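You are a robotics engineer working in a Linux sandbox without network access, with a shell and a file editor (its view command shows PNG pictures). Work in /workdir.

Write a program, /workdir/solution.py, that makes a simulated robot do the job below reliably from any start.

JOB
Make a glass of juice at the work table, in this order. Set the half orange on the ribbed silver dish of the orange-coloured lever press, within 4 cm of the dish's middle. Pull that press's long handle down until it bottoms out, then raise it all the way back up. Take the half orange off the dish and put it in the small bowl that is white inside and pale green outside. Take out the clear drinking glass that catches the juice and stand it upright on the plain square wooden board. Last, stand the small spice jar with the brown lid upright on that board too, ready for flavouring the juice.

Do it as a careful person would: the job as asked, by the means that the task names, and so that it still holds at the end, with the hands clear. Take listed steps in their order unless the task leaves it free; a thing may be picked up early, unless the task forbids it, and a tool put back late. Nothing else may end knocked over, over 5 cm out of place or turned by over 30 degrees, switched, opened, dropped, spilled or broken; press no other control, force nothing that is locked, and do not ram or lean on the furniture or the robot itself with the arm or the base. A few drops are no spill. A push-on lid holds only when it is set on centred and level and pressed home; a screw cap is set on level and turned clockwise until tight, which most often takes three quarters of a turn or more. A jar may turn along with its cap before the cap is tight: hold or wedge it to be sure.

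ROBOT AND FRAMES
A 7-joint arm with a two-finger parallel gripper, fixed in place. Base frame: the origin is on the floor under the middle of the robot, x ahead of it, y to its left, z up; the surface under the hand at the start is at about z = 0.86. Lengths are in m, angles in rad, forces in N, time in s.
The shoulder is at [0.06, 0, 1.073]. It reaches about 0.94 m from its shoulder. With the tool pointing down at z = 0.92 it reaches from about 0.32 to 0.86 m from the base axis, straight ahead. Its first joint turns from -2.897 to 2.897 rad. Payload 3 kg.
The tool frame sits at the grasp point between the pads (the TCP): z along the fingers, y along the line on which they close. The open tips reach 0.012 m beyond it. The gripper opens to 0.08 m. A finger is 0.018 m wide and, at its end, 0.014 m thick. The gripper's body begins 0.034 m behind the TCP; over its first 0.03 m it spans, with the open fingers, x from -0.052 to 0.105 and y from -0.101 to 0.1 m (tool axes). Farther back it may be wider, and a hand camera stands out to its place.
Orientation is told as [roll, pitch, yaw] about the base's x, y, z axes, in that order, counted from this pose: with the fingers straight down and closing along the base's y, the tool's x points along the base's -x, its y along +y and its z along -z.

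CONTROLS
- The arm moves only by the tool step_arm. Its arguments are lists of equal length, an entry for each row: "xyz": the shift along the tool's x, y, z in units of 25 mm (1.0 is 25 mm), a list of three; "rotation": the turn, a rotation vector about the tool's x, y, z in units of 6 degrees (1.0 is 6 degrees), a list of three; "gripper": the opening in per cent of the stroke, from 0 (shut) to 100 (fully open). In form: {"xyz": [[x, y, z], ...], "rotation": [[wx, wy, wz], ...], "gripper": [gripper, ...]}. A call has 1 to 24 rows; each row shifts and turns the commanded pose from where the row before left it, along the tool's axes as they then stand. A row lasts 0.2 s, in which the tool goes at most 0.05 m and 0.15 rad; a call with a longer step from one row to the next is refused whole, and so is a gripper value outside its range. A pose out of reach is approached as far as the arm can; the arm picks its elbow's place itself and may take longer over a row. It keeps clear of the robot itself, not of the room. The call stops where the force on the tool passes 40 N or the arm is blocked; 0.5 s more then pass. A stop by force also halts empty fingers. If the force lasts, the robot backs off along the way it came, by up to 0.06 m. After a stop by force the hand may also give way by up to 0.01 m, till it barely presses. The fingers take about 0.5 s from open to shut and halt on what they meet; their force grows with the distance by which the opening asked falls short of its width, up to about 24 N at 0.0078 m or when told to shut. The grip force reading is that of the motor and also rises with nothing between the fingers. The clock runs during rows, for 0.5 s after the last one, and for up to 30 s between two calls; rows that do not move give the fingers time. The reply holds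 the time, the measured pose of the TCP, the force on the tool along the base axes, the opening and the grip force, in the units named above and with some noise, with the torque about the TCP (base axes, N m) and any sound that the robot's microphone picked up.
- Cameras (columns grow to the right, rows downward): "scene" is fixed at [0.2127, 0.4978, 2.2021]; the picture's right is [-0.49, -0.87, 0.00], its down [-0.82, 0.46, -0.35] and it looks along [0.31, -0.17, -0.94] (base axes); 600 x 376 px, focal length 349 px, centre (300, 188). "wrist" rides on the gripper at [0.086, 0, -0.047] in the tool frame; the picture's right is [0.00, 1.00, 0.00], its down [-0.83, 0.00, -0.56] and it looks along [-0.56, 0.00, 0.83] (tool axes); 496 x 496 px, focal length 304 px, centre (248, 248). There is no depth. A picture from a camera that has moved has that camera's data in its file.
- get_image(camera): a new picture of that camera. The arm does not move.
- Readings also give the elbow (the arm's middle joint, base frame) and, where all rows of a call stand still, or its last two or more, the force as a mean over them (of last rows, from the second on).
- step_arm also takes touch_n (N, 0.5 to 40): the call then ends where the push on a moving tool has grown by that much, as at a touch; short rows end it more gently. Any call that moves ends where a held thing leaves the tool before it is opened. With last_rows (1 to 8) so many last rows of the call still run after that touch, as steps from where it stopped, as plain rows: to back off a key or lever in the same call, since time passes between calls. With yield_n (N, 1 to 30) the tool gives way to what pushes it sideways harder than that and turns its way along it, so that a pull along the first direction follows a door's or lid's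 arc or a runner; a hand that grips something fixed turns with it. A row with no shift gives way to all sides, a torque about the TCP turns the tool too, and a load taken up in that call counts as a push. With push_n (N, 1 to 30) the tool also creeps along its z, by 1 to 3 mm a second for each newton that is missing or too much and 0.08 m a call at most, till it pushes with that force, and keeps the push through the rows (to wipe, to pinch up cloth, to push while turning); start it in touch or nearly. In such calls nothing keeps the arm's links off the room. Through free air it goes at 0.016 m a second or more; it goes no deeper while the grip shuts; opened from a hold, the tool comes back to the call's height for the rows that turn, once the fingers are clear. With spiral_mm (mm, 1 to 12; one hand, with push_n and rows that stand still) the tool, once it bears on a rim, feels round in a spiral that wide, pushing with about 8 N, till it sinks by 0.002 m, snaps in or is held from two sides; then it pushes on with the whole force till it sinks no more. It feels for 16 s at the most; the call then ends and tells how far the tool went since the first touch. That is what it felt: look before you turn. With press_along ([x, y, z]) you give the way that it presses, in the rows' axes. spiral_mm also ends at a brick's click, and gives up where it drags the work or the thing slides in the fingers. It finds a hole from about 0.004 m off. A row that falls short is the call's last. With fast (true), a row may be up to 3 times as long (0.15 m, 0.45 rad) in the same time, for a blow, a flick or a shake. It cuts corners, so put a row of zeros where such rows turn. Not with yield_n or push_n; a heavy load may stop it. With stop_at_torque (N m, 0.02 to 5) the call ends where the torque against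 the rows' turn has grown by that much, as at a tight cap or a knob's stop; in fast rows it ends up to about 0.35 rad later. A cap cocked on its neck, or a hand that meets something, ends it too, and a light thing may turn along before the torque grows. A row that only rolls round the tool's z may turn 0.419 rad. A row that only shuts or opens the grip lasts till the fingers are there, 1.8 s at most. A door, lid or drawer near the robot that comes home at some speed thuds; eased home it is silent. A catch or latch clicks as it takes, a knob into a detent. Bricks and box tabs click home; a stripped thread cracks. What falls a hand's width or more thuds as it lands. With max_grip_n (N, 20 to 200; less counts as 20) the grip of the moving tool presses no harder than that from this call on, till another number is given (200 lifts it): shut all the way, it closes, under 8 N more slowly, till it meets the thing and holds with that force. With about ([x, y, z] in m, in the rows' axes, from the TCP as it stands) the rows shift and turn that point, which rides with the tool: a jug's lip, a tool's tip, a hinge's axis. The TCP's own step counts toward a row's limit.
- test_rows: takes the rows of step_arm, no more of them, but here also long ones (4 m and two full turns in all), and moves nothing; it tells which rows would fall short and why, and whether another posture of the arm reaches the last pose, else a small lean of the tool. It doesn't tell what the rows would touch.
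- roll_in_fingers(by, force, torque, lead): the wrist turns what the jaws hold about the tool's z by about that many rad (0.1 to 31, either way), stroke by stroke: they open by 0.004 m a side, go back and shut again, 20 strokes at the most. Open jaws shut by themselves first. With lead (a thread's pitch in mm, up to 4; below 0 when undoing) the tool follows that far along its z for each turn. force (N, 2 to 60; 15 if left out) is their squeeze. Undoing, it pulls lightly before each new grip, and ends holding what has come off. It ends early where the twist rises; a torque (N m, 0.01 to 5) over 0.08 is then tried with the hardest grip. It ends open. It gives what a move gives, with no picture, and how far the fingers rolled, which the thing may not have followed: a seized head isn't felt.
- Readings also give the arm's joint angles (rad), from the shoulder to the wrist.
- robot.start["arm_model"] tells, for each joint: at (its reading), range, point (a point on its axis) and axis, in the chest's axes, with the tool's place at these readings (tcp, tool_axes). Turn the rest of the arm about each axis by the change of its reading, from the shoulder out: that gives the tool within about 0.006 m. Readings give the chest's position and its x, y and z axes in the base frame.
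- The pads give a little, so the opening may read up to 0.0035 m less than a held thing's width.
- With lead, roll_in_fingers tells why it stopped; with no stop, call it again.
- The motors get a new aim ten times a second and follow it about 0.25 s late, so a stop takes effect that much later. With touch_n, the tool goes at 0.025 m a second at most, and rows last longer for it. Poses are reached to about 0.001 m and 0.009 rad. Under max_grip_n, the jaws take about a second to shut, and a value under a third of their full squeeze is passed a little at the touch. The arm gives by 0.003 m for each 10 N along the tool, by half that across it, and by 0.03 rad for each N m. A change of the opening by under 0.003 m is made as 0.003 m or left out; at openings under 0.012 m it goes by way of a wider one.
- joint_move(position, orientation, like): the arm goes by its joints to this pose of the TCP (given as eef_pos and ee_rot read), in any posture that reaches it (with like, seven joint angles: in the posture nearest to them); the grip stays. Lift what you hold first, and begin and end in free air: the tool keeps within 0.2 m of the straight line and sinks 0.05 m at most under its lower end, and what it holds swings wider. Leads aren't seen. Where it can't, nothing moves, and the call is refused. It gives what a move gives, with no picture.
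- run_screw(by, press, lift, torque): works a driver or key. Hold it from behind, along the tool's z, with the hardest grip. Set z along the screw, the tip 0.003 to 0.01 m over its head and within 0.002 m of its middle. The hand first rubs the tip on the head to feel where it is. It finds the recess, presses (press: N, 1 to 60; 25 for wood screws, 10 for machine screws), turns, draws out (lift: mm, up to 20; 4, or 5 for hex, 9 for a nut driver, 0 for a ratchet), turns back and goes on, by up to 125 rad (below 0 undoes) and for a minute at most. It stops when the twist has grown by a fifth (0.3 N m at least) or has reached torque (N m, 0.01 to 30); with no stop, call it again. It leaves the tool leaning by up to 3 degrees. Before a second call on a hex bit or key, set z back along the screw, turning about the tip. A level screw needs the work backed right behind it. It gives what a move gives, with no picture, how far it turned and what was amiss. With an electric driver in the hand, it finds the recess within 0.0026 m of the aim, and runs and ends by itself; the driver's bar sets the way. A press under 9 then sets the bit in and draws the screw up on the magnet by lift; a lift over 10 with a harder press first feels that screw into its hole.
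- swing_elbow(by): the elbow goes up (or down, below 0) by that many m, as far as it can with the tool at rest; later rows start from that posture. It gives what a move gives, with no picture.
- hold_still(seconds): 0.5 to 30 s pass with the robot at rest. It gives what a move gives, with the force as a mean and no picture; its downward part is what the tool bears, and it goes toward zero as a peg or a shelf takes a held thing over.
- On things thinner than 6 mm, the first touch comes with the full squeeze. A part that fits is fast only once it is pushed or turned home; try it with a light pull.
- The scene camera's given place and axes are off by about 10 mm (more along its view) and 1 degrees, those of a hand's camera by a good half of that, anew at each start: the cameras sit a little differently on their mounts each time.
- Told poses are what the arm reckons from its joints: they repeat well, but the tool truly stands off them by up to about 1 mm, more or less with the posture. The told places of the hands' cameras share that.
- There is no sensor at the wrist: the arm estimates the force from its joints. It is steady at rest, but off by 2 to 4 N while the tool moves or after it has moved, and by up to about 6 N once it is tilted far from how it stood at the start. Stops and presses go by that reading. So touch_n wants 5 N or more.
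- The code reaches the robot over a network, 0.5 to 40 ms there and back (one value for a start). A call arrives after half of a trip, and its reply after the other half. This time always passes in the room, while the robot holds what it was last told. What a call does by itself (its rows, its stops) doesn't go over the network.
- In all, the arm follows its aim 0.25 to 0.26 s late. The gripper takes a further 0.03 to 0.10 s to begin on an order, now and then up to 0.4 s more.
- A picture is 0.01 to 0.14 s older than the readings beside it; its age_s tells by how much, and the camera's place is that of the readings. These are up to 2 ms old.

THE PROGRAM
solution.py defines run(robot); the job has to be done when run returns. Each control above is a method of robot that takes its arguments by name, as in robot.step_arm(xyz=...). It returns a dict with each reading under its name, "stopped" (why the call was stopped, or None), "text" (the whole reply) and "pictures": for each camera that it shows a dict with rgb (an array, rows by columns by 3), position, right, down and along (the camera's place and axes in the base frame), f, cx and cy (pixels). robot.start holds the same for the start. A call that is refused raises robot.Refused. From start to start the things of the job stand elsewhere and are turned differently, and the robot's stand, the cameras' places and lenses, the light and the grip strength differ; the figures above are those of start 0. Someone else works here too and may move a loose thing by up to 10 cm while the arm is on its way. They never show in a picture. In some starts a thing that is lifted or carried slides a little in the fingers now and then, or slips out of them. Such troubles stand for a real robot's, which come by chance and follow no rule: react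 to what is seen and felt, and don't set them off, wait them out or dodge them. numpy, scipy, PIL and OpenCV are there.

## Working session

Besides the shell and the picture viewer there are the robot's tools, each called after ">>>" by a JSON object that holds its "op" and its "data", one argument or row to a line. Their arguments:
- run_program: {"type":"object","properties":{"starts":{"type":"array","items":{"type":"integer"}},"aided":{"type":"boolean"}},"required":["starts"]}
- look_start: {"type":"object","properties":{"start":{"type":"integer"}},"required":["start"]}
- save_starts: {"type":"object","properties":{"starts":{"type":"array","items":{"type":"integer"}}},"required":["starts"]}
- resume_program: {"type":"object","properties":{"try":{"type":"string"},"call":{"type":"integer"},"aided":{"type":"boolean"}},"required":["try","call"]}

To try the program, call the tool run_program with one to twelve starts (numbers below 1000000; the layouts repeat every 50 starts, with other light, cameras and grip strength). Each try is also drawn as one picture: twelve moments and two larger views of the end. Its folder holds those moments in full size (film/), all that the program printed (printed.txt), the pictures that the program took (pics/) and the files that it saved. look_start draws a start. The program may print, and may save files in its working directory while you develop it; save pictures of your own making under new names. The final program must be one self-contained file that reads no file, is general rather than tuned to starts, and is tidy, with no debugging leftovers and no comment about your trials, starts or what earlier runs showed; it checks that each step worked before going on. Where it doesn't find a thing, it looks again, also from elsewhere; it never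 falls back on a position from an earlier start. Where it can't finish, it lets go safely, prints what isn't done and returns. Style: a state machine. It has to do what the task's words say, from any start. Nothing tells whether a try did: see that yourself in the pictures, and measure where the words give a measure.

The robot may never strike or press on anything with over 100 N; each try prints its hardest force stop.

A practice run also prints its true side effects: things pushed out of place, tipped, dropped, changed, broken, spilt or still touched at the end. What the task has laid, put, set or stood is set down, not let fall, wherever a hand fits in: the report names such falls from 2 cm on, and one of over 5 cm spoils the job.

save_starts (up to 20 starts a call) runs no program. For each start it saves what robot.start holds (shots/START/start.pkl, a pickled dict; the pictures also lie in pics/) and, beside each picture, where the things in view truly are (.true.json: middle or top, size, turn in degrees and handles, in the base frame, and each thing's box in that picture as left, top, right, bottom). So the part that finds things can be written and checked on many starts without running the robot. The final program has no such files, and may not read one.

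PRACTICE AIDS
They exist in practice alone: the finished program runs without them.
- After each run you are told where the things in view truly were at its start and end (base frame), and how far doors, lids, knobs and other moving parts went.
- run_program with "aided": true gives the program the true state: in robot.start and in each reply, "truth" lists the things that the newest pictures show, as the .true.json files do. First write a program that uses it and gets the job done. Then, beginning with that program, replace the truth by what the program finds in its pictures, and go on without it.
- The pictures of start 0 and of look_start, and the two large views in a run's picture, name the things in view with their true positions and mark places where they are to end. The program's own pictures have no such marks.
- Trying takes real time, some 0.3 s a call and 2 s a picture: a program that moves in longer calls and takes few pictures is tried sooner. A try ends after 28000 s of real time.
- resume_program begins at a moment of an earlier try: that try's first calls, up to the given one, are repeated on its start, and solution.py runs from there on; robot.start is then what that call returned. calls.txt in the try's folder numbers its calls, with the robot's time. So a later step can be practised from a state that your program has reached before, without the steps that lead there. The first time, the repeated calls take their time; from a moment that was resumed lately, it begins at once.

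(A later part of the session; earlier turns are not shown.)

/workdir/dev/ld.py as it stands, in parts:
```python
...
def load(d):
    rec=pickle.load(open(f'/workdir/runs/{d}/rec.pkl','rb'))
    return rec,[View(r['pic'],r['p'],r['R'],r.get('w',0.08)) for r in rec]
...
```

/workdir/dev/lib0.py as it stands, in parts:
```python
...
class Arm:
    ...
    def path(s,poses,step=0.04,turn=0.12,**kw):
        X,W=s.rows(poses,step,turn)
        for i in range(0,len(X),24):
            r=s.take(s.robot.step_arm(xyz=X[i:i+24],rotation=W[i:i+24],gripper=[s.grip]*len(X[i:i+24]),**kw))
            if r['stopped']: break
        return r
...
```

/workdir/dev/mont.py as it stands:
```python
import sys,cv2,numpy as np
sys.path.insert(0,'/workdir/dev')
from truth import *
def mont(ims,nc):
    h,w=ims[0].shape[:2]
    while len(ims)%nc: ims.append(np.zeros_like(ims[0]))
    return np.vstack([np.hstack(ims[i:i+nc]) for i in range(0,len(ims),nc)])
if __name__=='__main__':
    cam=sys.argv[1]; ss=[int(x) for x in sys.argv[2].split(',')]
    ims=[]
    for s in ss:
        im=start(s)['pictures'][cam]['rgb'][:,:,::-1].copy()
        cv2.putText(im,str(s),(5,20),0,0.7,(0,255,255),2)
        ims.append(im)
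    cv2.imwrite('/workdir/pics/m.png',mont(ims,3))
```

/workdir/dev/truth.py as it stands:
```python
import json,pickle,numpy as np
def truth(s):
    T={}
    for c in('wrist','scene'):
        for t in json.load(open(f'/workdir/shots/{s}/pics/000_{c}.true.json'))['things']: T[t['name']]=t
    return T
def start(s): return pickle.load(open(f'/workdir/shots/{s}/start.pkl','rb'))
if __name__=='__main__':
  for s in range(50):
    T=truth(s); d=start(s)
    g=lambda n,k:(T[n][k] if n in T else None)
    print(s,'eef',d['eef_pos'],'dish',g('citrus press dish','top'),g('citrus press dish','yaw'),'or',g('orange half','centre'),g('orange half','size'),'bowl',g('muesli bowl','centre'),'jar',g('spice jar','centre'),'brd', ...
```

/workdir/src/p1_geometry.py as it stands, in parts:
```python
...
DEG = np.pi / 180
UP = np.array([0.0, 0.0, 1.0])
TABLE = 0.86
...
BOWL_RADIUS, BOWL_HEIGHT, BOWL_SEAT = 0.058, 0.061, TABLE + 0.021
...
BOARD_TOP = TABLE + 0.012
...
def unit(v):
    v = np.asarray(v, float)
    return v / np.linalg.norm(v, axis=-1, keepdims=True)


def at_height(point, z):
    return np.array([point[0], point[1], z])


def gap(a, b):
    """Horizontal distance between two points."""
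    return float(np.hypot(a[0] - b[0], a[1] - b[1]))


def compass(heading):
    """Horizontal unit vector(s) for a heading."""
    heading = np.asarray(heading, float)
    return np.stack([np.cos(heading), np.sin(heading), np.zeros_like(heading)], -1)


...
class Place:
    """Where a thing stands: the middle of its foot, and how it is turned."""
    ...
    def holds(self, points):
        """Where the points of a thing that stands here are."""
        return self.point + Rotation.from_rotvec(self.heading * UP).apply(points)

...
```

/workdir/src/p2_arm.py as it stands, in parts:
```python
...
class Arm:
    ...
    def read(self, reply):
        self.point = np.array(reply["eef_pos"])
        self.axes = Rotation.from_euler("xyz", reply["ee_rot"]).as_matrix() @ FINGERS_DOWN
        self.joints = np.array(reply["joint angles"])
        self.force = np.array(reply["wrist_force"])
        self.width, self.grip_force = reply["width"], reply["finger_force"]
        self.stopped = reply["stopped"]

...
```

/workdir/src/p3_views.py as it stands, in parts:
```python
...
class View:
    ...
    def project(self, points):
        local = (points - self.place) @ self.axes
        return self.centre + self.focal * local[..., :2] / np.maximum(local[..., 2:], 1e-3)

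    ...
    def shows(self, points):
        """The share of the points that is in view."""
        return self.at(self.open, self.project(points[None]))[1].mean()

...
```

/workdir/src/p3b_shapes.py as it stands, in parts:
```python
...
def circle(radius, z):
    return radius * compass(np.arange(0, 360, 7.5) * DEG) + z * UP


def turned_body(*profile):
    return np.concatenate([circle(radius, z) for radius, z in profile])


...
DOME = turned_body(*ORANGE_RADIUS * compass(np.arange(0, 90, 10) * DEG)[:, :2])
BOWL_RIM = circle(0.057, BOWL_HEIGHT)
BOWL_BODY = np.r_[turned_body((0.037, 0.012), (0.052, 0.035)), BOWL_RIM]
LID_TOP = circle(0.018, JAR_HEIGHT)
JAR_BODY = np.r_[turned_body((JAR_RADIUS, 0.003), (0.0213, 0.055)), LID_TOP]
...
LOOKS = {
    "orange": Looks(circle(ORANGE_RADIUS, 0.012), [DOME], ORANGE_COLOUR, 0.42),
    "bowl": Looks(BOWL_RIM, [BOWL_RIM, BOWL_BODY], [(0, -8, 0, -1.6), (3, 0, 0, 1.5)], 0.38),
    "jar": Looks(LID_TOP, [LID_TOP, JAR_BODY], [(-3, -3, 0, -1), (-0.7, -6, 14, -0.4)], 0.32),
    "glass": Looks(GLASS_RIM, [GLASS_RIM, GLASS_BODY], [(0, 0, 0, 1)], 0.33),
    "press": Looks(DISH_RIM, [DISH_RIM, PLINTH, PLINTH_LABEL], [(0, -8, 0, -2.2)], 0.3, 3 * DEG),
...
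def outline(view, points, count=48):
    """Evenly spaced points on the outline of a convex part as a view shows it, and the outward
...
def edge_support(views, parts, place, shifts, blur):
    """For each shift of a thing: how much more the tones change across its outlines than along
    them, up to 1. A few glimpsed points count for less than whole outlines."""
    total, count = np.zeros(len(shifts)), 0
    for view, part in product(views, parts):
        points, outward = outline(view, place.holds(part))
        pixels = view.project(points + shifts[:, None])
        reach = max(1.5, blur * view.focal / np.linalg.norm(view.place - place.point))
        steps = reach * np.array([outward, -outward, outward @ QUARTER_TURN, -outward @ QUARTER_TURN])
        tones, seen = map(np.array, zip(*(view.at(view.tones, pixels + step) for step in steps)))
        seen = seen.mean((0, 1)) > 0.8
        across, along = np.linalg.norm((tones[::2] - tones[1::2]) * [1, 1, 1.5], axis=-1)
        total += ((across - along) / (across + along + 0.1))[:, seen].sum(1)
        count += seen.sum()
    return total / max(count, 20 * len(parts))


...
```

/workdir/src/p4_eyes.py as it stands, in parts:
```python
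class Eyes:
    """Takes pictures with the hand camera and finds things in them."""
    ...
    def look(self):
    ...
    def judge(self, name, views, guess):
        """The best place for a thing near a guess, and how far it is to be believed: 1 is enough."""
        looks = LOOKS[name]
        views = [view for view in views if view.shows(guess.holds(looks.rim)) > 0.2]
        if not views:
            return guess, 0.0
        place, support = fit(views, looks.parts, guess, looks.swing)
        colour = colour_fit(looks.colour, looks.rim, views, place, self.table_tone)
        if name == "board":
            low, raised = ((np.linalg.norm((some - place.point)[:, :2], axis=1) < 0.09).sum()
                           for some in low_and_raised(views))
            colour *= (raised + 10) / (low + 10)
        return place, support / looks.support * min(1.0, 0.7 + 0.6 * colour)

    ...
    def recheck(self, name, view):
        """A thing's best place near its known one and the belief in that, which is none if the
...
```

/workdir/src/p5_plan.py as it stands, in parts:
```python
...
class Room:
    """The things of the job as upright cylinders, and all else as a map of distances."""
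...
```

```bash
cd /workdir; cat src/p7_job.py; cat dev/hook.py
```

```text
# ---------------------------------------------------------------------------------------------
# The job
# ---------------------------------------------------------------------------------------------
ORANGE_PITCH = 70 * DEG     # leaning back, the hand fits between the dish and the raised lever
ORANGE_GRIP = 0.0155        # height of the grip above the cut face
PEEL_GRIP = 0.017           # higher, so that the half hangs deep into the bowl
GLASS_PITCH = 170 * DEG     # nearly level, with the camera on top
GLASS_GRIP = 0.081
SQUEEZE_FORCE = 27.0
SPOT_OFFSET = 0.047         # from the board's middle to where a thing is stood
TURNS = np.arange(-105, 200, 15) * DEG  # headings that the wrist can take, from the arm's bearing


def handle_frame(press, angle):
    """The tool pose whose fingers straddle the press's handle from the right-hand side, with the
    lever pulled forward by the given angle."""
    back, left = compass(press.heading), compass(press.heading + np.pi / 2)
    swing = Rotation.from_rotvec(-angle * left).as_matrix()
    along_handle = swing @ (0.276 * back + 0.961 * UP)
    slant = max(0.0, 25 * DEG - 0.4 * angle)
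    fingers = np.cos(slant) * left + np.sin(slant) * np.cross(left, along_handle)
    point = press.local(0.08, 0, DISH_TOP + 0.05) + swing @ (0.110 * back + 0.242 * UP)
    axes = unit([along_handle, np.cross(fingers, along_handle), fingers]).T
    return Frame(point + 0.002 * fingers, axes)


def inspection_pose(press):
    """From here the hand camera sees the plinth, the dish and the raised lever's cup."""
    return Pose(press.local(-0.15, 0, DISH_TOP + 0.14), press.heading, 76 * DEG)


def jar_grip(pitch):
    """Height of the grip that takes the jar's body and leaves the lid clear of the palm."""
    lean = abs(pitch - np.pi / 2)
    return JAR_HEIGHT - (0.032 - LID_RADIUS * np.sin(lean)) / np.cos(lean)


class Job(Worker):
    """A state machine. Each state does one step and checks it; what is then known of the things
    decides the next state."""
    TRIES = 8

    def __init__(self, robot):
        super().__init__(robot)
        self.pressed = False
        self.checked = False

    def run(self):
        state, visits = self.survey, Counter()
        while state is not None:
            visits[state] += 1
            if visits[state] > self.TRIES:
                self.give_up()
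                return
            try:
                state()
                state = self.next_state()
            except (Trouble, self.arm.robot.Refused) as trouble:
                print(f"{state.__name__}: {trouble}")
                state = self.recover

    def next_state(self):
        if self.eyes.table_tone is None:
            return self.survey
        if self.missing:
            return self.search
        if self.held == "orange":
            return self.fill_bowl if self.pressed else self.load_press
        if self.held:
            return self.stand_glass if self.held == "glass" else self.stand_jar
        if not self.pressed:
            return self.squeeze if self.lies_in("press", DISH_TOP, 0.012) else self.take_orange
        if not self.lies_in("bowl", BOWL_SEAT, 0.035):
            return self.take_orange
        if not self.stands_on_board("glass"):
            return self.take_glass
        if not self.stands_on_board("jar"):
            return self.take_jar
        return None if self.checked else self.final_check

    def knows(self, *names):
        return all(name in self.places and name not in self.missing for name in names)

    def lies_in(self, name, z, tolerance):
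        """Whether the half orange lies on the dish or in the bowl."""
        if not self.knows("orange", name):
            return False
        foot = self.places["orange"].point
        return abs(foot[2] - z) < 0.002 and gap(foot, self.places[name].point) < tolerance

    def stands_on_board(self, name):
        return self.knows(name, "board") and np.all(
            np.abs(self.places["board"].offset_of(self.places[name].point)) < BOARD_EDGE[-1, :2] - 0.022)

    # ----- finding things --------------------------------------------------------------------
    def survey(self):
        """Looks over the whole table, calibrates the camera and finds the things of the job."""
        triples = self.sweep([56, 27, -2, -32, -64], 0.46)
        self.eyes.calibrate(triples)
        for views in triples:
            self.room.add_points(views[1].points)
        for name in ("press", "board", "bowl", "orange", "jar"):
            if not self.find(name, sum(triples, [])):
                self.missing.append(name)

    def find(self, name, views, near=None):
        place = self.eyes.find(name, views, near)
        if place:
            self.room.note(name, place)
            if name == "press" and "glass" not in self.places:
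                self.room.note("glass", Place(at_height(place.point, PLINTH_TOP)))
        return place

    def search(self):
        """Looks for a missing thing round its last place from several sides, then everywhere."""
        name, headings = self.missing[0], []
        while name in self.places and len(headings) < 3:
            near = self.places[name].point
            if self.find(name, self.look_at(near, headings), near):
                self.missing.remove(name)
                self.borne_out = name if gap(self.places[name].point, near) < 0.012 else None
                return
            headings.append(self.arm.pose.heading)
        for bearings, radius in (([70, 42, 13, -17, -48, -80], 0.40), ([60, 30, 0, -30, -60], 0.52)):
            if not self.held:
                triples = self.sweep(bearings, radius)
                for views in triples:
                    self.eyes.measure_depth(views)
                if self.find(name, sum(triples, [])):
                    self.missing.remove(name)
                    return
        raise Trouble(f"the {name} is nowhere to be seen")

    def inspect_press(self):
        """Looks at the press from the front and renews its place."""
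        pose = inspection_pose(self.places["press"])
        if np.linalg.norm(pose.point - self.arm.point) > 0.03:
            self.go_to(pose)
        self.arm.raise_elbow()
        view = self.eyes.look()
        self.see("press", view)
        return view

    # ----- the half orange and the press -----------------------------------------------------
    def take_orange(self):
        """Takes the half orange from the table or from the dish."""
        height = PEEL_GRIP if self.pressed else ORANGE_GRIP
        if self.lies_in("press", DISH_TOP, DISH_RADIUS):
            self.see("orange", self.inspect_press())
            pose = Pose(self.places["orange"].point + height * UP, self.places["press"].heading, ORANGE_PITCH)
            above = pose.shifted(0.028 * UP)
            self.move([above.shifted(0.02 * UP - 0.11 * compass(pose.heading))])
        else:
            grip = self.places["orange"].point + height * UP
            poses = [(Pose(grip, bearing(grip) + turn, ORANGE_PITCH), 0.1 * abs(turn)) for turn in TURNS]
            above, pose = self.arrive("orange", [([pose.shifted(0.08 * UP), pose.shifted(0.04 * UP), pose], cost)
                                                 for pose, cost in poses], ("orange",))
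        self.close_in(above, stride=0.02)
        self.watch("orange", 0.8)
        self.close_in(pose, to_touch=True, stride=0.004, touch_n=7)
        self.grasp("orange", 20, (0.058, 0.078))
        self.back_out()

    def load_press(self):
        """Sets the half orange on the middle of the dish."""
        press = self.places["press"]
        pose = Pose(at_height(press.point, DISH_TOP + self.grip_height), press.heading, ORANGE_PITCH)
        above = pose.shifted(0.028 * UP)
        self.go_to(above.shifted(0.01 * UP - 0.12 * compass(press.heading)))
        self.close_in(above, stride=0.015)
        self.set_down(pose, 0.002)
        self.let_go(at_height(press.point, DISH_TOP))
        self.back_out()
        self.see("orange", self.inspect_press())

    def squeeze(self):
        """Pulls the handle down as far as it goes, lets the juice run and raises the handle."""
        self.inspect_press()
        arm, press = self.arm, self.places["press"]
        arc = [handle_frame(press, angle) for angle in np.arange(0, 91, 3) * DEG]
        beside = arc[0].backed(0.07)
        for frame in (arm.pose.at(DISH_TOP + 0.3), beside.shifted(-0.12 * compass(press.heading)), beside):
            self.close_in(frame)
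        self.close_in(arc[0], stride=0.005, touch_n=8)
        arm.set_opening(0.032)
        arm.follow(arc, stride=0.016)
        reached = arm.nearest(arc)
        bottomed = reached >= len(arc) - 5 and self.bear_down()
        arm.follow(arc[reached::-1], stride=0.016)
        arm.follow([handle_frame(press, -1.0 * DEG)], stride=0.003)
        arm.set_opening(STROKE)
        self.back_out()
        self.pressed = bottomed
        if not bottomed:
            raise Trouble("the handle did not bottom out")

    def bear_down(self):
        """Pushes the handle on in small steps; tells whether it came to stand under the full push."""
        arm = self.arm
        sign = -np.sign(arm.axes[2, 1])
        down, idle, push = sign * arm.axes[:, 1], arm.force, 0.0
        for _ in range(30):
            step = np.clip(0.0004 * (SQUEEZE_FORCE - push), 0.001, 0.004 if push < 15 else 0.002)
            arm.step([np.array([0, sign * step / 0.025, 0, 0, 0, 0])])
            push = (idle - arm.force) @ down
            if push > SQUEEZE_FORCE - 0.5:
                arm.rest(5)
                return True
        return False

    def fill_bowl(self):
        """Lowers the pressed half into the bowl as far as the fingers fit, and lets go."""
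        arm, rim, options = self.arm, self.places["bowl"].point + BOWL_HEIGHT * UP, []
        for turn, pitch in product(np.arange(-110, 195, 10) * DEG,
                                   np.array([45, 55, 70, 85, 100, 115, 130]) * DEG):
            pose = Pose(rim + (0.006 * np.cos(pitch) ** 2 - 0.003) * UP, bearing(rim) + turn, pitch)
            poses = [(pose, (pitch - ORANGE_PITCH) ** 2 + 0.2 * (1 - np.cos(turn)))]
            if pitch < 60 * DEG:  # where something overhangs the bowl, stay over the near rim
                poses.append((pose.shifted(0.016 * UP - 0.025 * compass(pose.heading)), 2.5))
            for pose, penalty in poses:
                above = pose.shifted(0.022 * UP)
                options.append(([above.backed(0.095), above, pose], penalty))
        above, pose = self.arrive("bowl", options, ("bowl",))
        self.close_in(above, stride=0.01)
        self.watch("bowl", 0.3)
        self.close_in(pose, to_touch=True, stride=0.003, touch_n=6)
        if arm.point[2] > pose.point[2] + 0.012:
            raise Trouble("the hand is held up over the bowl")
        width = arm.width
        for _ in range(5):  # the bowl leaves the fingers little room to open
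            arm.set_opening(width + 0.0042)
            arm.set_opening(width - 0.0015)
            if not arm.holds_something():
                break
            arm.travel([arm.pose.shifted(0.003 * UP)])
        self.let_go(at_height(self.places["bowl"].point, BOWL_SEAT), arm.opening)
        self.back_out()
        arm.set_opening(STROKE)
        if not self.eyes.sees_orange_in_bowl([self.eyes.look()]):
            self.miss("orange")

    # ----- the glass and the jar -------------------------------------------------------------
    def take_glass(self):
        """Takes the glass by its upper part, from the side, and draws it out."""
        glass, press, options = self.places["glass"].point, self.places["press"], []
        in_press = gap(glass, press.point) < 0.04
        for turn in np.arange(-55 if in_press else -90, 1, 5) * DEG:
            heading = (press.heading if in_press else bearing(glass)) + turn
            pose = Pose(glass + GLASS_GRIP * UP - 0.006 * compass(heading), heading + np.pi, GLASS_PITCH)
            options.append(([pose.shifted(-back * compass(heading)) for back in (0.11, 0.06, 0)], 0))
        before, pose = self.arrive("glass", options, ("glass", "dish", "press") if in_press else ("glass",))
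        self.close_in(before, stride=0.02)
        self.watch("glass", 0.8)
        self.close_in(pose, stride=0.005, touch_n=7)
        self.grasp("glass", 200, (0.058, 0.072))
        self.trail = [self.trail[0].shifted(0.025 * UP)] + [p.shifted(0.006 * UP) for p in self.taken_by]
        self.back_out()

    def stand_glass(self):
        board, options = self.places["board"].point, []
        for side, turn in product(np.arange(-90, 91, 45) * DEG, np.arange(-90, 1, 10) * DEG):
            spot = board + SPOT_OFFSET * compass(bearing(board) + side)
            heading = bearing(board) + turn
            pose = Pose(spot + self.grip_height * UP - 0.006 * compass(heading), heading + np.pi, GLASS_PITCH)
            above = pose.shifted(0.03 * UP)
            if "jar" not in self.places or gap(spot, self.places["jar"].point) > 0.075:
                options.append(([above.shifted(0.03 * UP - 0.12 * compass(heading)), above, pose], 0.2 * abs(side)))
        start, above, pose = self.go_to_best(options)
        ahead = -compass(pose.heading)
        self.close_in(above, stride=0.015)
        self.set_down(pose, 0.015)
        self.let_go(at_height(pose.point + 0.006 * ahead, BOARD_TOP))
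        self.trail = [start, self.arm.pose.shifted(-0.06 * ahead)]
        self.back_out()
        self.see("glass", self.eyes.look())

    def take_jar(self):
        """Takes the jar from above by its body, at a lean that also reaches the board."""
        jar, options = self.places["jar"].point, []
        far = gap(self.places["board"].point, ARM_AXIS) > 0.76
        for turn, (pitch, penalty) in product(TURNS, ((72 * DEG, 0 if far else 0.5), (90 * DEG, 2 if far else 0))):
            pose = Pose(jar + jar_grip(pitch) * UP, bearing(jar) + turn, pitch)
            options.append(([pose.shifted(0.09 * UP), pose.shifted(0.05 * UP), pose], 0.1 * abs(turn) + penalty))
        above, pose = self.arrive("jar", options, ("jar",))
        self.close_in(above, stride=0.02)
        self.watch("jar", 0.8)
        self.close_in(pose, to_touch=True, stride=0.005, touch_n=7)
        self.grasp("jar", 200, (0.036, 0.05))
        self.back_out()

    def stand_jar(self):
        options = []
        for side, turn in product(np.arange(0, 360, 30) * DEG, TURNS):
            spot = self.places["board"].point + SPOT_OFFSET * compass(side)
            pose = Pose(spot + self.grip_height * UP, bearing(spot) + turn, self.taken_by[-1].pitch)
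            if gap(spot, self.places["glass"].point) > 0.075:
                options.append(([pose.shifted(0.09 * UP), pose.shifted(0.035 * UP), pose], 0.1 * abs(turn)))
        above, pose = self.arrive("board", options)
        self.close_in(above, stride=0.015)
        self.watch("board", 0.3)
        self.set_down(pose, 0.015)
        self.let_go(at_height(pose.point, BOARD_TOP), 0.062)
        self.back_out()
        self.arm.set_opening(STROKE)
        self.see("jar", self.eyes.look())

    def final_check(self):
        """Sees from well above that glass and jar stand on the board."""
        near = self.places["board"].point
        views = self.look_at(near)
        for name in ("board", "glass", "jar"):
            if not self.find(name, views, near):
                self.miss(name)
        self.checked = self.stands_on_board("glass") and self.stands_on_board("jar")

    # ----- trouble ---------------------------------------------------------------------------
    def recover(self):
        """Brings the hand back into free air; a thing that has left it has to be looked for."""
        arm = self.arm
        if self.held and not arm.holds_something():
            self.missing.append(self.held)
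            self.let_go(at_height(arm.point, self.room.ground(arm.point)))
        elif not self.held and arm.opening == 0:
            arm.set_opening(STROKE)
        self.back_out()
        if not self.held:
            arm.set_opening(STROKE)

    def give_up(self):
        """Puts a held thing back where it was taken and tells what is left undone."""
        try:
            self.recover()
            if self.held:
                *way_in, pose = self.taken_by
                self.go_to(way_in[0])
                for on_the_way in way_in[1:]:
                    self.close_in(on_the_way.shifted(0.006 * UP), stride=0.012)
                self.close_in(pose.shifted(0.006 * UP), to_touch=True, stride=0.003, touch_n=6)
                self.close_in(pose, to_touch=True, stride=0.0012, touch_n=6)
                self.let_go(pose.point - self.grip_height * UP)
                self.back_out()
        except (Trouble, self.arm.robot.Refused) as trouble:
            print(f"give_up: {trouble}")
        steps = {"pressing the half orange": self.pressed,
                 "putting it in the bowl": self.pressed and self.lies_in("bowl", BOWL_SEAT, 0.035),
                 "standing the glass on the board": self.stands_on_board("glass"),
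                 "standing the jar on the board": self.stands_on_board("jar"),
                 "the final check": self.checked}
        print("Not done: " + ", ".join(step for step, done in steps.items() if not done))


def run(robot):
    Job(robot).run()

# ---- development hooks
import pickle, traceback, sys, time as _time
NAMES={'press':'citrus press dish','orange':'orange half','bowl':'muesli bowl','jar':'spice jar','board':'fruit board','glass':'juice glass'}
REC=[]; TRUE={}; JOB=[]; LOG=[]; STATE=['']; NOTES=[]
def true_place(name):
    t=TRUE.get(NAMES[name])
    if t is None: return None
    if name=='press': return Place(at_height(t['top'],TABLE),(t['yaw']+90)*DEG)
    if name=='board': return Place(at_height(t['top'],BOARD_TOP),t['yaw']*DEG)
    return Place(at_height(t['centre'],t['foot_top_z'][0]))
def _truth(reply):
    for t in reply.get('truth') or []:
        if t['name']=='fruit board' and 'top' not in t: continue
        TRUE[t['name']]=dict(t)
_read=Arm.read
def read(self,reply):
    _read(self,reply); _truth(reply); self.t=reply['t']; self.reply=reply
    LOG.append((self.t,STATE[0],self.point,self.force,self.width,self.grip_force,self.stopped,self.joints,{k:(v.get('centre'),v.get('tilt'),v.get('now')) for k,v in TRUE.items()}))
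    if self.stopped and 'changed by' not in self.stopped: print('  stop',STATE[0],self.t,self.point.round(3),self.force,self.width,self.stopped[:50])
Arm.read=read
class _Robot:
    def __init__(s,r): s._r=r
    def __getattr__(s,n): return getattr(s._r,n)
    def get_image(s,**k):
        reply=s._r.get_image(**k); _truth(reply); j=JOB[0]; a=j.arm
        REC.append(dict(tag=STATE[0],pic=reply['pictures']['wrist'],p=a.point,R=a.axes,q=a.joints,w=a.width,load=a.load,truth=[dict(t) for t in TRUE.values()],t=a.t,held=j.held,places={k:(p.point.copy(),p.heading) for k,p in j.places.items()}))
        return reply
def _err(name,place):
    t=true_place(name)
    return round(gap(t.point,place.point)*1000) if t and place else -1
_recheck=Eyes.recheck
def recheck(self,name,view):
    p,b=_recheck(self,name,view); who=sys._getframe(1).f_code.co_name
    NOTES.append((len(REC)-1,STATE[0],who,name,round(float(b),2),_err(name,p)))
    if who=='see' and (b<1.1 or _err(name,p)>8) or b<0.9 and name not in ('bowl','board') or b<0.4: print('  ',*NOTES[-1])
    return p,b
Eyes.recheck=recheck
_find=Eyes.find
def find(self,name,views,near=None):
    p=_find(self,name,views,near); b=self.judge(name,views,p)[1] if p else 0
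    NOTES.append((len(REC)-1,STATE[0],'find',name,round(float(b),2),_err(name,p)))
    if b<1.15 or _err(name,p)>8 or STATE[0]=='search': print('  ',*NOTES[-1])
    return p
Eyes.find=find
_choose=Planner.choose
def choose(self,approaches,*a):
    t0=_time.process_time(); r=_choose(self,approaches,*a); p=r[0][0]; NOTES.append((len(REC)-1,STATE[0],'plan','',round(_time.process_time()-t0,1),round(self.last[0])))
    if self.last[0]>8: print('  plan',STATE[0],'turn',round((unwound(p)-bearing(p.point))/DEG),'pitch',round(p.pitch/DEG),' '.join('%.3f'%x for x in self.last))
    return r
Planner.choose=choose
def _state(n):
    f=getattr(Job,n)
    def g(self):
        STATE[0]=n; return f(self)
    g.__name__=n; setattr(Job,n,g)
for n in 'survey search recover give_up take_orange load_press squeeze fill_bowl take_glass stand_glass take_jar stand_jar final_check'.split(): _state(n)
def run(robot):
    job=Job(_Robot(robot)); JOB.append(job)
    try: job.run()
    finally: pickle.dump(REC,open('rec.pkl','wb')); pickle.dump((LOG,NOTES,job.eyes.error,job.eyes.offset,job.eyes.table_tone,job.room.points),open('log.pkl','wb'))
```

```bash
cd /workdir; cat runs/028_start41/printed.txt; ls runs/028_start41; cat dev/v1.py dev/ld.py; python - <<'E'
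import pickle,sys
sys.path.insert(0,'/workdir')
import solution
for s in (41,7,5,30):
    L=pickle.load(open(f'runs/028_start{s}/log.pkl','rb'))
    print(s,[n for n in L[1] if n[2]!='plan'])
E
```

```text
   22 fill_bowl watch bowl 0.0 1
fill_bowl: the bowl is not where it was
   25 search find bowl 1.92 3
   27 fill_bowl watch bowl 0.0 1
calls.txt
film
film.png
log.pkl
pics
printed.txt
rec.pkl
solution.py
from sim import *
rec,V=load(sys.argv[1])
ks=[int(a) for a in sys.argv[2].split(',')]
save([V[k].rgb[:,:,::-1] for k in ks],int(sys.argv[3]) if len(sys.argv)>3 else 3)
import sys,pickle,time,glob,json
sys.path.insert(0,'/workdir/dev')
for f in sorted(glob.glob('/workdir/src/p[1-4]*.py')): exec(compile(open(f).read(),f,'exec'))
from mont import mont
def load(d):
    rec=pickle.load(open(f'/workdir/runs/{d}/rec.pkl','rb'))
    return rec,[View(r['pic'],r['p'],r['R'],r.get('w',0.08)) for r in rec]
def tt(r): return {t['name']:t for t in (r['truth'] or [])}
def save(ims,nc): cv2.imwrite('/workdir/pics/m.png',mont(ims,nc))
41 [(14, 'survey', 'find', 'press', 1.88, 0), (14, 'survey', 'find', 'board', 1.3, 1), (14, 'survey', 'find', 'bowl', 1.87, 3), (14, 'survey', 'find', 'orange', 1.65, 1), (14, 'survey', 'find', 'jar', 1.66, 2), (15, 'take_orange', 'see', 'orange', 1.69, 1), (16, 'take_orange', 'watch', 'orange', 1.58, 1), (17, 'load_press', 'see', 'press', 1.41, 1), (17, 'load_press', 'see', 'orange', 1.46, 1), (18, 'squeeze', 'see', 'press', 1.41, 1), (19, 'take_orange', 'see', 'press', 1.39, 0), (19, 'take_orange', 'see', 'orange', 1.42, 1), (20, 'take_orange', 'watch', 'orange', 1.53, 2), (21, 'fill_bowl', 'see', 'bowl', 1.32, 1), (22, 'fill_bowl', 'watch', 'bowl', 0.0, 1), (25, 'search', 'find', 'bowl', 1.92, 3), (26, 'fill_bowl', 'see', 'bowl', 1.36, 1), (27, 'fill_bowl',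 'watch', 'bowl', 0.0, 1), (29, 'take_glass', 'see', 'glass', 1.8, 4), (30, 'take_glass', 'watch', 'glass', 1.42, 3), (31, 'stand_glass', 'see', 'glass', 1.8, 2), (32, 'take_jar', 'see', 'jar', 1.86, 1), (33, 'take_jar', 'watch', 'jar', 1.64, 2), (34, 'stand_jar', 'see', 'board', 1.51, 2), (35, 'stand_jar', 'watch', 'board', 1.74, 1), (36, 'stand_jar', 'see', 'jar', 1.6, 0), (39, 'final_check', 'find', 'board', 1.2, 2), (39, 'final_check', 'find', 'glass', 1.87, 0), (39, 'final_check', 'find', 'jar', 1.66, 1)]
7 [(14, 'survey', 'find', 'press', 1.74, 1), (14, 'survey', 'find', 'board', 1.43, 0), (14, 'survey', 'find', 'bowl', 1.81, 1), (14, 'survey', 'find', 'orange', 1.62, 1), (14, 'survey', 'find', 'jar', 1.52, 2), (15, 'take_orange', 'see', 'orange', 1.7, 0), (16, 'take_orange', 'watch', 'orange', 1.51, 0), (17, 'load_press', 'see', 'press', 1.33, 1), (17, 'load_press', 'see', 'orange', 1.41, 1), (18, 'squeeze', 'see', 'press', 1.36, 2), (19, 'take_orange', 'see', 'press', 1.38, 1), (19, 'take_orange', 'see', 'orange', 1.39, 2), (20, 'take_orange', 'watch', 'orange', 1.52, 2), (21, 'fill_bowl', 'see', 'bowl', 1.73, 2), (22, 'fill_bowl', 'watch', 'bowl', 0.81, 4), (24, 'take_glass', 'see', 'glass', 1.7, 3), (25, 'take_glass', 'watch', 'glass', 1.36, 3), (26, 'stand_glass', 'see', 'glass', 1.71, 1), (27, 'take_jar', 'see', 'jar', 1.89, 0), (28, 'take_jar', 'watch', 'jar', 1.72, 1), (29, 'stand_jar', 'see', 'board', 1.52, 2), (30, 'stand_jar', 'watch', 'board', 1.72, 2), (31, 'stand_jar', 'see', 'jar', 1.7, 2), (34, 'final_check', 'find', 'board', 1.04, 2), (34, 'final_check', 'find', 'glass', 1.84, 1), (34, 'final_check', 'find', 'jar', 1.52, 2)]
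5 [(14, 'survey', 'find', 'press', 1.84, 2), (14, 'survey', 'find', 'board', 1.51, 4), (14, 'survey', 'find', 'bowl', 1.86, 3), (14, 'survey', 'find', 'orange', 1.71, 1), (14, 'survey', 'find', 'jar', 1.5, 2), (15, 'take_orange', 'see', 'orange', 1.73, 2), (16, 'take_orange', 'watch', 'orange', 1.64, 1), (19, 'search', 'find', 'orange', 1.74, 1), (20, 'take_orange', 'see', 'orange', 1.71, 2), (21, 'take_orange', 'watch', 'orange', 1.58, 2), (22, 'load_press', 'see', 'press', 1.43, 1), (22, 'load_press', 'see', 'orange', 1.47, 1), (23, 'squeeze', 'see', 'press', 1.43, 1), (24, 'take_orange', 'see', 'press', 1.42, 2), (24, 'take_orange', 'see', 'orange', 1.54, 1), (25, 'take_orange', 'watch', 'orange', 1.51, 1), (26, 'fill_bowl', 'see', 'bowl', 1.86, 2), (27, 'fill_bowl', 'watch', 'bowl', 1.5, 2), (29, 'take_glass', 'see', 'glass', 1.86, 5), (30, 'take_glass', 'watch', 'glass', 1.52, 4), (31, 'stand_glass', 'see', 'glass', 1.84, 3), (32, 'take_jar', 'see', 'jar', 1.79, 1), (33, 'take_jar', 'watch', 'jar', 1.62, 3), (34, 'stand_jar', 'see', 'board', 1.66, 2), (35, 'stand_jar', 'watch', 'board', 1.37, 3), (36, 'stand_jar', 'see', 'jar', 1.77, 1), (39, 'final_check', 'find', 'board', 1.33, 3), (39, 'final_check', 'find', 'glass', 1.98, 1), (39, 'final_check', 'find', 'jar', 1.61, 2)]
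30 [(14, 'survey', 'find', 'press', 1.82, 2), (14, 'survey', 'find', 'board', 1.45, 2), (14, 'survey', 'find', 'bowl', 1.84, 2), (14, 'survey', 'find', 'orange', 1.63, 2), (14, 'survey', 'find', 'jar', 1.43, 1), (15, 'take_orange', 'see', 'orange', 1.68, 1), (16, 'take_orange', 'watch', 'orange', 1.68, 1), (17, 'load_press', 'see', 'press', 1.5, 1), (17, 'load_press', 'see', 'orange', 1.36, 1), (18, 'squeeze', 'see', 'press', 1.5, 1), (19, 'take_orange', 'see', 'press', 1.5, 1), (19, 'take_orange', 'see', 'orange', 1.4, 1), (20, 'take_orange', 'watch', 'orange', 1.55, 2), (21, 'fill_bowl', 'see', 'bowl', 1.5, 5), (22, 'fill_bowl', 'watch', 'bowl', 1.22, 2), (24, 'take_glass', 'see', 'glass', 1.75, 1), (25, 'take_glass', 'watch', 'glass', 1.53, 3), (26, 'stand_glass', 'see', 'glass', 1.63, 2), (27, 'take_jar', 'see', 'jar', 1.51, 1), (28, 'take_jar', 'watch', 'jar', 1.19, 5), (29, 'stand_jar', 'see', 'board', 1.02, 5), (30, 'stand_jar', 'watch', 'board', 1.25, 3), (31, 'stand_jar', 'see', 'jar', 1.72, 1), (34, 'final_check', 'find', 'board', 1.25, 2), (34, 'final_check', 'find', 'glass', 1.93, 2), (34, 'final_check', 'find', 'jar', 1.62, 1)]
```

```bash
cd /workdir/dev; python v1.py 028_start41 21,22,27,28 2
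```

```text
(no output)
```

View /workdir/pics/m.png

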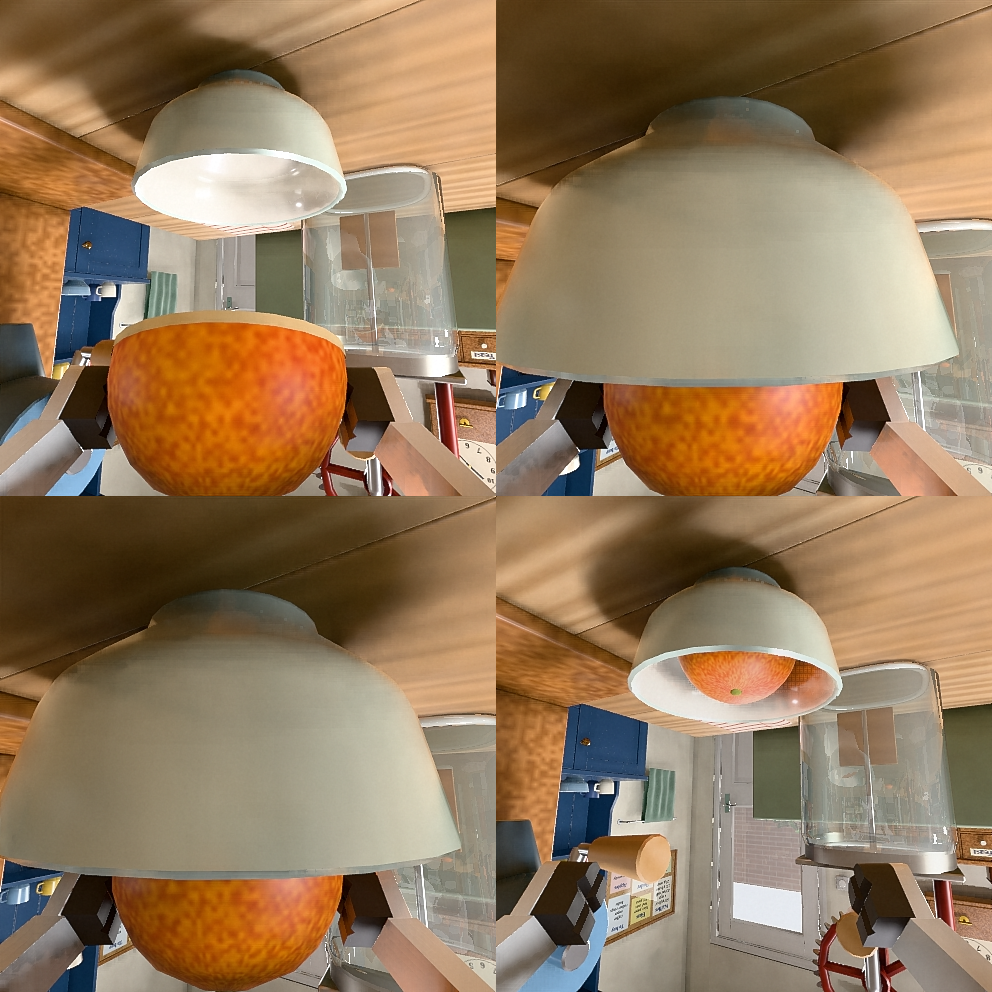

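```bash
cd /workdir; python - <<'E'
import re
p='src/p4_eyes.py'; s=open(p).read()
s=s.replace("""        views = [view for view in views if view.shows(guess.holds(looks.rim)) > 0.2]
""","""        views = [view for view in views if view.shows(guess.holds(np.concatenate(looks.parts))) > 0.2]
""")
open(p,'w').write(s)
E
cat > dev/rp.py <<'E'
# replay helpers for runs of the dev build
import sys,pickle,glob,types
sys.path.insert(0,'/workdir/dev')
for f in sorted(glob.glob('/workdir/src/p[1-7]*.py')): exec(compile(open(f).read(),f,'exec'))
from mont import mont
NAMES={'press':'citrus press dish','orange':'orange half','bowl':'muesli bowl','jar':'spice jar','board':'fruit board','glass':'juice glass'}
def true_place(r,name):
    t={t['name']:t for t in r['truth']}.get(NAMES[name])
    if t is None: return None
    if name=='press': return Place(at_height(t['top'],TABLE),(t['yaw']+90)*DEG)
    if name=='board': return Place(at_height(t['top'],BOARD_TOP),t['yaw']*DEG)
    return Place(at_height(t['centre'],t['foot_top_z'][0]))
class Run:
    def __init__(s,d):
        s.rec=pickle.load(open(f'/workdir/runs/{d}/rec.pkl','rb'))
        s.LOG,s.NOTES,err,off,tone,s.points=pickle.load(open(f'/workdir/runs/{d}/log.pkl','rb'))
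        e=s.eyes=Eyes.__new__(Eyes); e.error,e.offset,e.table_tone=err,off,tone; e.room=s.room=Room()
    def view(s,k):
        r=s.rec[k]
        s.eyes.arm=types.SimpleNamespace(point=r['p'],axes=r['R'],width=r['w'],load=r['load'],robot=types.SimpleNamespace(get_image=lambda camera:{'pictures':{'wrist':r['pic']}}))
        s.room.places.clear(); s.room.places.update({k:Place(p.copy(),h) for k,(p,h) in r['places'].items()})
        return s.eyes.look()
def save(ims,nc): cv2.imwrite('/workdir/pics/m.png',mont(ims,nc))
E
cat > dev/r1.py <<'E'
from rp import *
rng=np.random.default_rng(0); res={}
for d in sys.argv[2:]:
    R=Run(d.split('/')[-1])
    for k,st,who,name,b,e in R.NOTES:
        if who!=sys.argv[1]: continue
        v=R.view(k); t=true_place(R.rec[k],name); old=R.room.places[name]
        if gap(t.point,old.point)>0.012: continue
        p,b=R.eyes.recheck(name,v); neg=[]
        for _ in range(4):
            R.room.places[name]=Place(old.point+rng.uniform(0.035,0.1)*compass(rng.uniform(0,7)),old.heading)
            neg.append(R.eyes.recheck(name,v)[1])
        res.setdefault((st,name),[]).append((b,gap(p.point,t.point)*1000,neg))
for k,v in res.items():
    pos=np.sort([x[0] for x in v]); neg=np.sort(sum([x[2] for x in v],[]))[::-1]
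    print(k,len(v),'pos',pos[:5].round(2),'err',np.sort([x[1] for x in v])[::-1][:3].round(),'neg',neg[:6].round(2))
E
cd dev; time python r1.py watch ../runs/028_*
```

```text
('take_orange', 'orange') 9 pos [1.51 1.51 1.52 1.53 1.55] err [2. 2. 2.] neg [0.46 0.4  0.37 0.34 0.   0.  ]
('fill_bowl', 'bowl') 5 pos [0.54 0.55 0.81 1.22 1.5 ] err [12. 11.  4.] neg [0.57 0.55 0.45 0.42 0.38 0.36]
('take_glass', 'glass') 4 pos [1.36 1.42 1.52 1.53] err [4. 3. 3.] neg [0.51 0.51 0.   0.   0.   0.  ]
('take_jar', 'jar') 4 pos [1.19 1.62 1.64 1.72] err [5. 3. 2.] neg [0.4 0.  0.  0.  0.  0. ]
('stand_jar', 'board') 4 pos [1.25 1.37 1.72 1.74] err [3. 3. 2.] neg [1.39 1.13 1.12 1.05 1.02 0.67]
real	0m20.301s
user	0m19.717s
sys	0m0.180s
```

```bash
cd /workdir/dev; cat > r2.py <<'E'
from rp import *
ims=[]
for a in sys.argv[2:]:
    d,k=a.split(':'); k=int(k); R=Run(d); v=R.view(k); name=sys.argv[1]
    p=R.eyes.judge(name,[v],R.room.places[name])[0]; t=true_place(R.rec[k],name)
    im=v.rgb[:,:,::-1].copy(); im[v.open<0.5]//=2
    for pl,c in ((t,(0,255,0)),(p,(0,0,255))):
        for part in LOOKS[name].parts:
            for q in v.project(outline(v,pl.holds(part))[0]): cv2.circle(im,tuple(np.int32(q)),2,c,-1)
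    ims.append(im)
save(ims,2)
E
python r2.py bowl 028_start41:22 028_start7:22 028_start30:22 028_start41:21
```

```text
(no output)
```

View /workdir/pics/m.png

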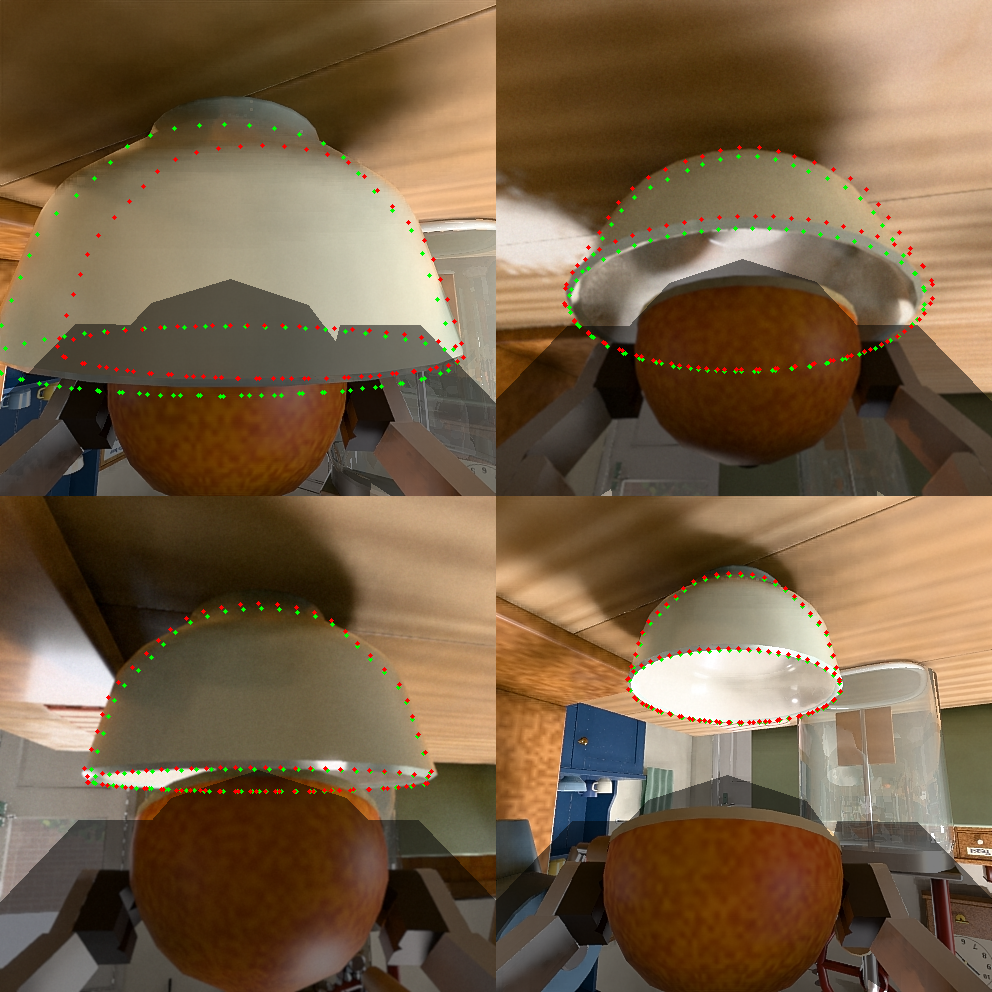

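```bash
cd /workdir/dev; cat > r3.py <<'E'
from rp import *
S=[]
for d,ks in (('028_start41',(21,22,27,28)),('028_start30',(21,22,23)),('028_start7',(21,22)),('028_start5',(26,27))):
    R=Run(d)
    for k in ks:
        v=R.view(k); S.append((v,true_place(R.rec[k],'bowl')))
zs=np.array([0.0,0.011,0.016,0.022,0.031,0.044,0.061]); r=np.array([0.026,0.035,0.043,0.0485,0.052,0.055,0.057])
sh=0.001*np.array(list(product(range(-4,5),range(-4,5),[0])))
def score(r,zs,each=False):
    body=turned_body(*zip(r,zs)); rim=circle(r[-1],zs[-1])
    x=[edge_support([v],[rim,body],t,sh,0.0006).max() for v,t in S]
    return np.round(x,2) if each else np.mean(x)
print(score(np.array([0.037,0.052,0.057]),np.array([0.012,0.035,0.061]),1))
best=score(r,zs)
for it in range(4):
    for i in range(len(r)):
        for dlt in (-0.002,0.002,-0.001,0.001,-0.0005,0.0005):
            q=r.copy(); q[i]+=dlt; s=score(q,zs)
            if s>best: best,r=s,q
    for dlt in (-0.001,0.001):
        q=zs.copy(); q[-1]+=dlt; s=score(r,q)
        if s>best: best,zs=s,q
    print(best,r,zs[-1])
print(score(r,zs,1))
E
python r3.py
```

```text
[0.48 0.18 0.19 0.53 0.56 0.48 0.53 0.65 0.31 0.69 0.52]
0.498722204421907 [0.023  0.035  0.041  0.0475 0.0515 0.0545 0.057 ] 0.06
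0.5054295289930649 [0.0205 0.036  0.041  0.0475 0.0515 0.0545 0.057 ] 0.059
0.5160236611712727 [0.0225 0.036  0.041  0.047  0.0515 0.0545 0.0575] 0.059
0.5163739760208172 [0.023  0.036  0.041  0.047  0.0515 0.0545 0.0575] 0.059
[0.56 0.26 0.24 0.56 0.64 0.39 0.62 0.67 0.46 0.7  0.58]
```

```bash
cd /workdir; python - <<'E'
p='src/p3b_shapes.py'; s=open(p).read()
s=s.replace("""BOWL_RIM = circle(0.057, BOWL_HEIGHT)
BOWL_BODY = np.r_[turned_body((0.037, 0.012), (0.052, 0.035)), BOWL_RIM]
""","""BOWL_RIM = circle(0.0572, 0.06)
BOWL_BODY = np.r_[turned_body((0.023, 0), (0.036, 0.011), (0.047, 0.022), (0.052, 0.032)), BOWL_RIM]
""")
s=s.replace("reach = max(1.5, blur * view.focal /","reach = max(1.5, max(blur, 0.001) * view.focal /")
open(p,'w').write(s)
E
cd dev; python r1.py watch ../runs/028_*;  python r1.py see ../runs/028_*
```

```text
('take_orange', 'orange') 9 pos [1.53 1.54 1.58 1.64 1.69] err [2. 2. 1.] neg [0.61 0.41 0.38 0.37 0.   0.  ]
('fill_bowl', 'bowl') 5 pos [0.68 0.84 0.98 1.14 1.75] err [8. 1. 1.] neg [0.73 0.66 0.65 0.45 0.45 0.38]
('take_glass', 'glass') 4 pos [1.36 1.42 1.52 1.53] err [4. 3. 3.] neg [0.51 0.51 0.   0.   0.   0.  ]
('take_jar', 'jar') 4 pos [1.27 1.64 1.66 1.74] err [5. 3. 3.] neg [0.41 0.   0.   0.   0.   0.  ]
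('stand_jar', 'board') 4 pos [1.3  1.43 1.72 1.77] err [3. 3. 2.] neg [1.39 1.13 1.12 1.11 1.03 0.67]
('take_orange', 'orange') 9 pos [1.39 1.4  1.42 1.54 1.72] err [2. 2. 2.] neg [1.74 0.68 0.68 0.33 0.   0.  ]
('load_press', 'press') 4 pos [1.33 1.41 1.43 1.5 ] err [1. 1. 1.] neg [0.88 0.88 0.69 0.57 0.27 0.2 ]
('load_press', 'orange') 4 pos [1.36 1.41 1.46 1.47] err [1. 1. 1.] neg [0. 0. 0. 0. 0. 0.]
('squeeze', 'press') 4 pos [1.36 1.41 1.43 1.5 ] err [2. 1. 1.] neg [0.66 0.54 0.51 0.5  0.37 0.3 ]
('take_orange', 'press') 4 pos [1.38 1.39 1.42 1.5 ] err [2. 1. 1.] neg [0.7  0.68 0.46 0.32 0.32 0.29]
('fill_bowl', 'bowl') 5 pos [1.49 1.49 1.61 1.72 1.84] err [3. 2. 2.] neg [1.02 0.82 0.   0.   0.   0.  ]
('take_glass', 'glass') 4 pos [1.7  1.75 1.8  1.86] err [5. 4. 3.] neg [0. 0. 0. 0. 0. 0.]
('stand_glass', 'glass') 3 pos [1.63 1.71 1.84] err [3. 2. 1.] neg [0. 0. 0. 0. 0. 0.]
('take_jar', 'jar') 4 pos [1.54 1.8  1.86 1.89] err [1. 1. 1.] neg [0. 0. 0. 0. 0. 0.]
('stand_jar', 'board') 4 pos [1.02 1.51 1.52 1.66] err [5. 2. 2.] neg [1.03 0.25 0.24 0.2  0.18 0.  ]
('stand_jar', 'jar') 4 pos [1.6  1.7  1.74 1.79] err [2. 1. 1.] neg [0. 0. 0. 0. 0. 0.]
```

```bash
cd /workdir/dev; cat > r4.py <<'E'
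from rp import *
ims=[]
def cup(angle,r=0.045,a=(0.047,1.115),b=(0.062,1.205)):
    a=np.array([a[0],0,a[1]]); b=np.array([b[0],0,b[1]]); m=(a+b)/2; u=unit(b-a)
    t=np.arange(0,360,7.5)*DEG
    pts=m+r*(np.cos(t)[:,None]*u+np.sin(t)[:,None]*np.array([0,1,0]))
    h=np.array([0.08,0,1.079])
    return Rotation.from_rotvec([0,-angle,0]).apply(pts-h)+h-TABLE*UP
for a in sys.argv[1:]:
    d,k=a.split(':'); k=int(k); R=Run(d); v=R.view(k)
    t=R.eyes.judge('press',[v],R.room.places['press'])[0]
    im=v.rgb[:,:,::-1].copy(); im[v.open<0.5]//=2
    for q in v.project(outline(v,t.holds(cup(0)))[0]): cv2.circle(im,tuple(np.int32(q)),1,(0,255,0),-1)
    print([round(float(edge_support([v],[cup(a*DEG)],t,np.zeros((1,3)),0.002)[0]),2) for a in range(-4,30,2)])
    ims.append(im)
save(ims,2)
E
python r4.py 028_start41:19 028_start7:19 028_start30:19 028_start5:24
```

```text
[0.61, 0.61, 0.53, 0.44, 0.3, 0.18, 0.19, 0.22, 0.13, 0.08, 0.06, -0.01, -0.15, -0.11, -0.14, -0.04, -0.14]
[0.41, 0.5, 0.53, 0.42, 0.29, 0.17, 0.13, 0.12, 0.05, 0.05, 0.02, -0.07, -0.03, -0.05, -0.02, 0.01, -0.03]
[0.49, 0.54, 0.54, 0.38, 0.13, 0.14, 0.13, 0.12, 0.1, 0.09, 0.07, 0.03, -0.03, -0.01, -0.04, -0.01, 0.03]
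[0.48, 0.57, 0.49, 0.38, 0.28, 0.25, 0.1, -0.01, 0.09, 0.04, -0.08, -0.03, -0.1, -0.13, -0.08, -0.16, -0.13]
```

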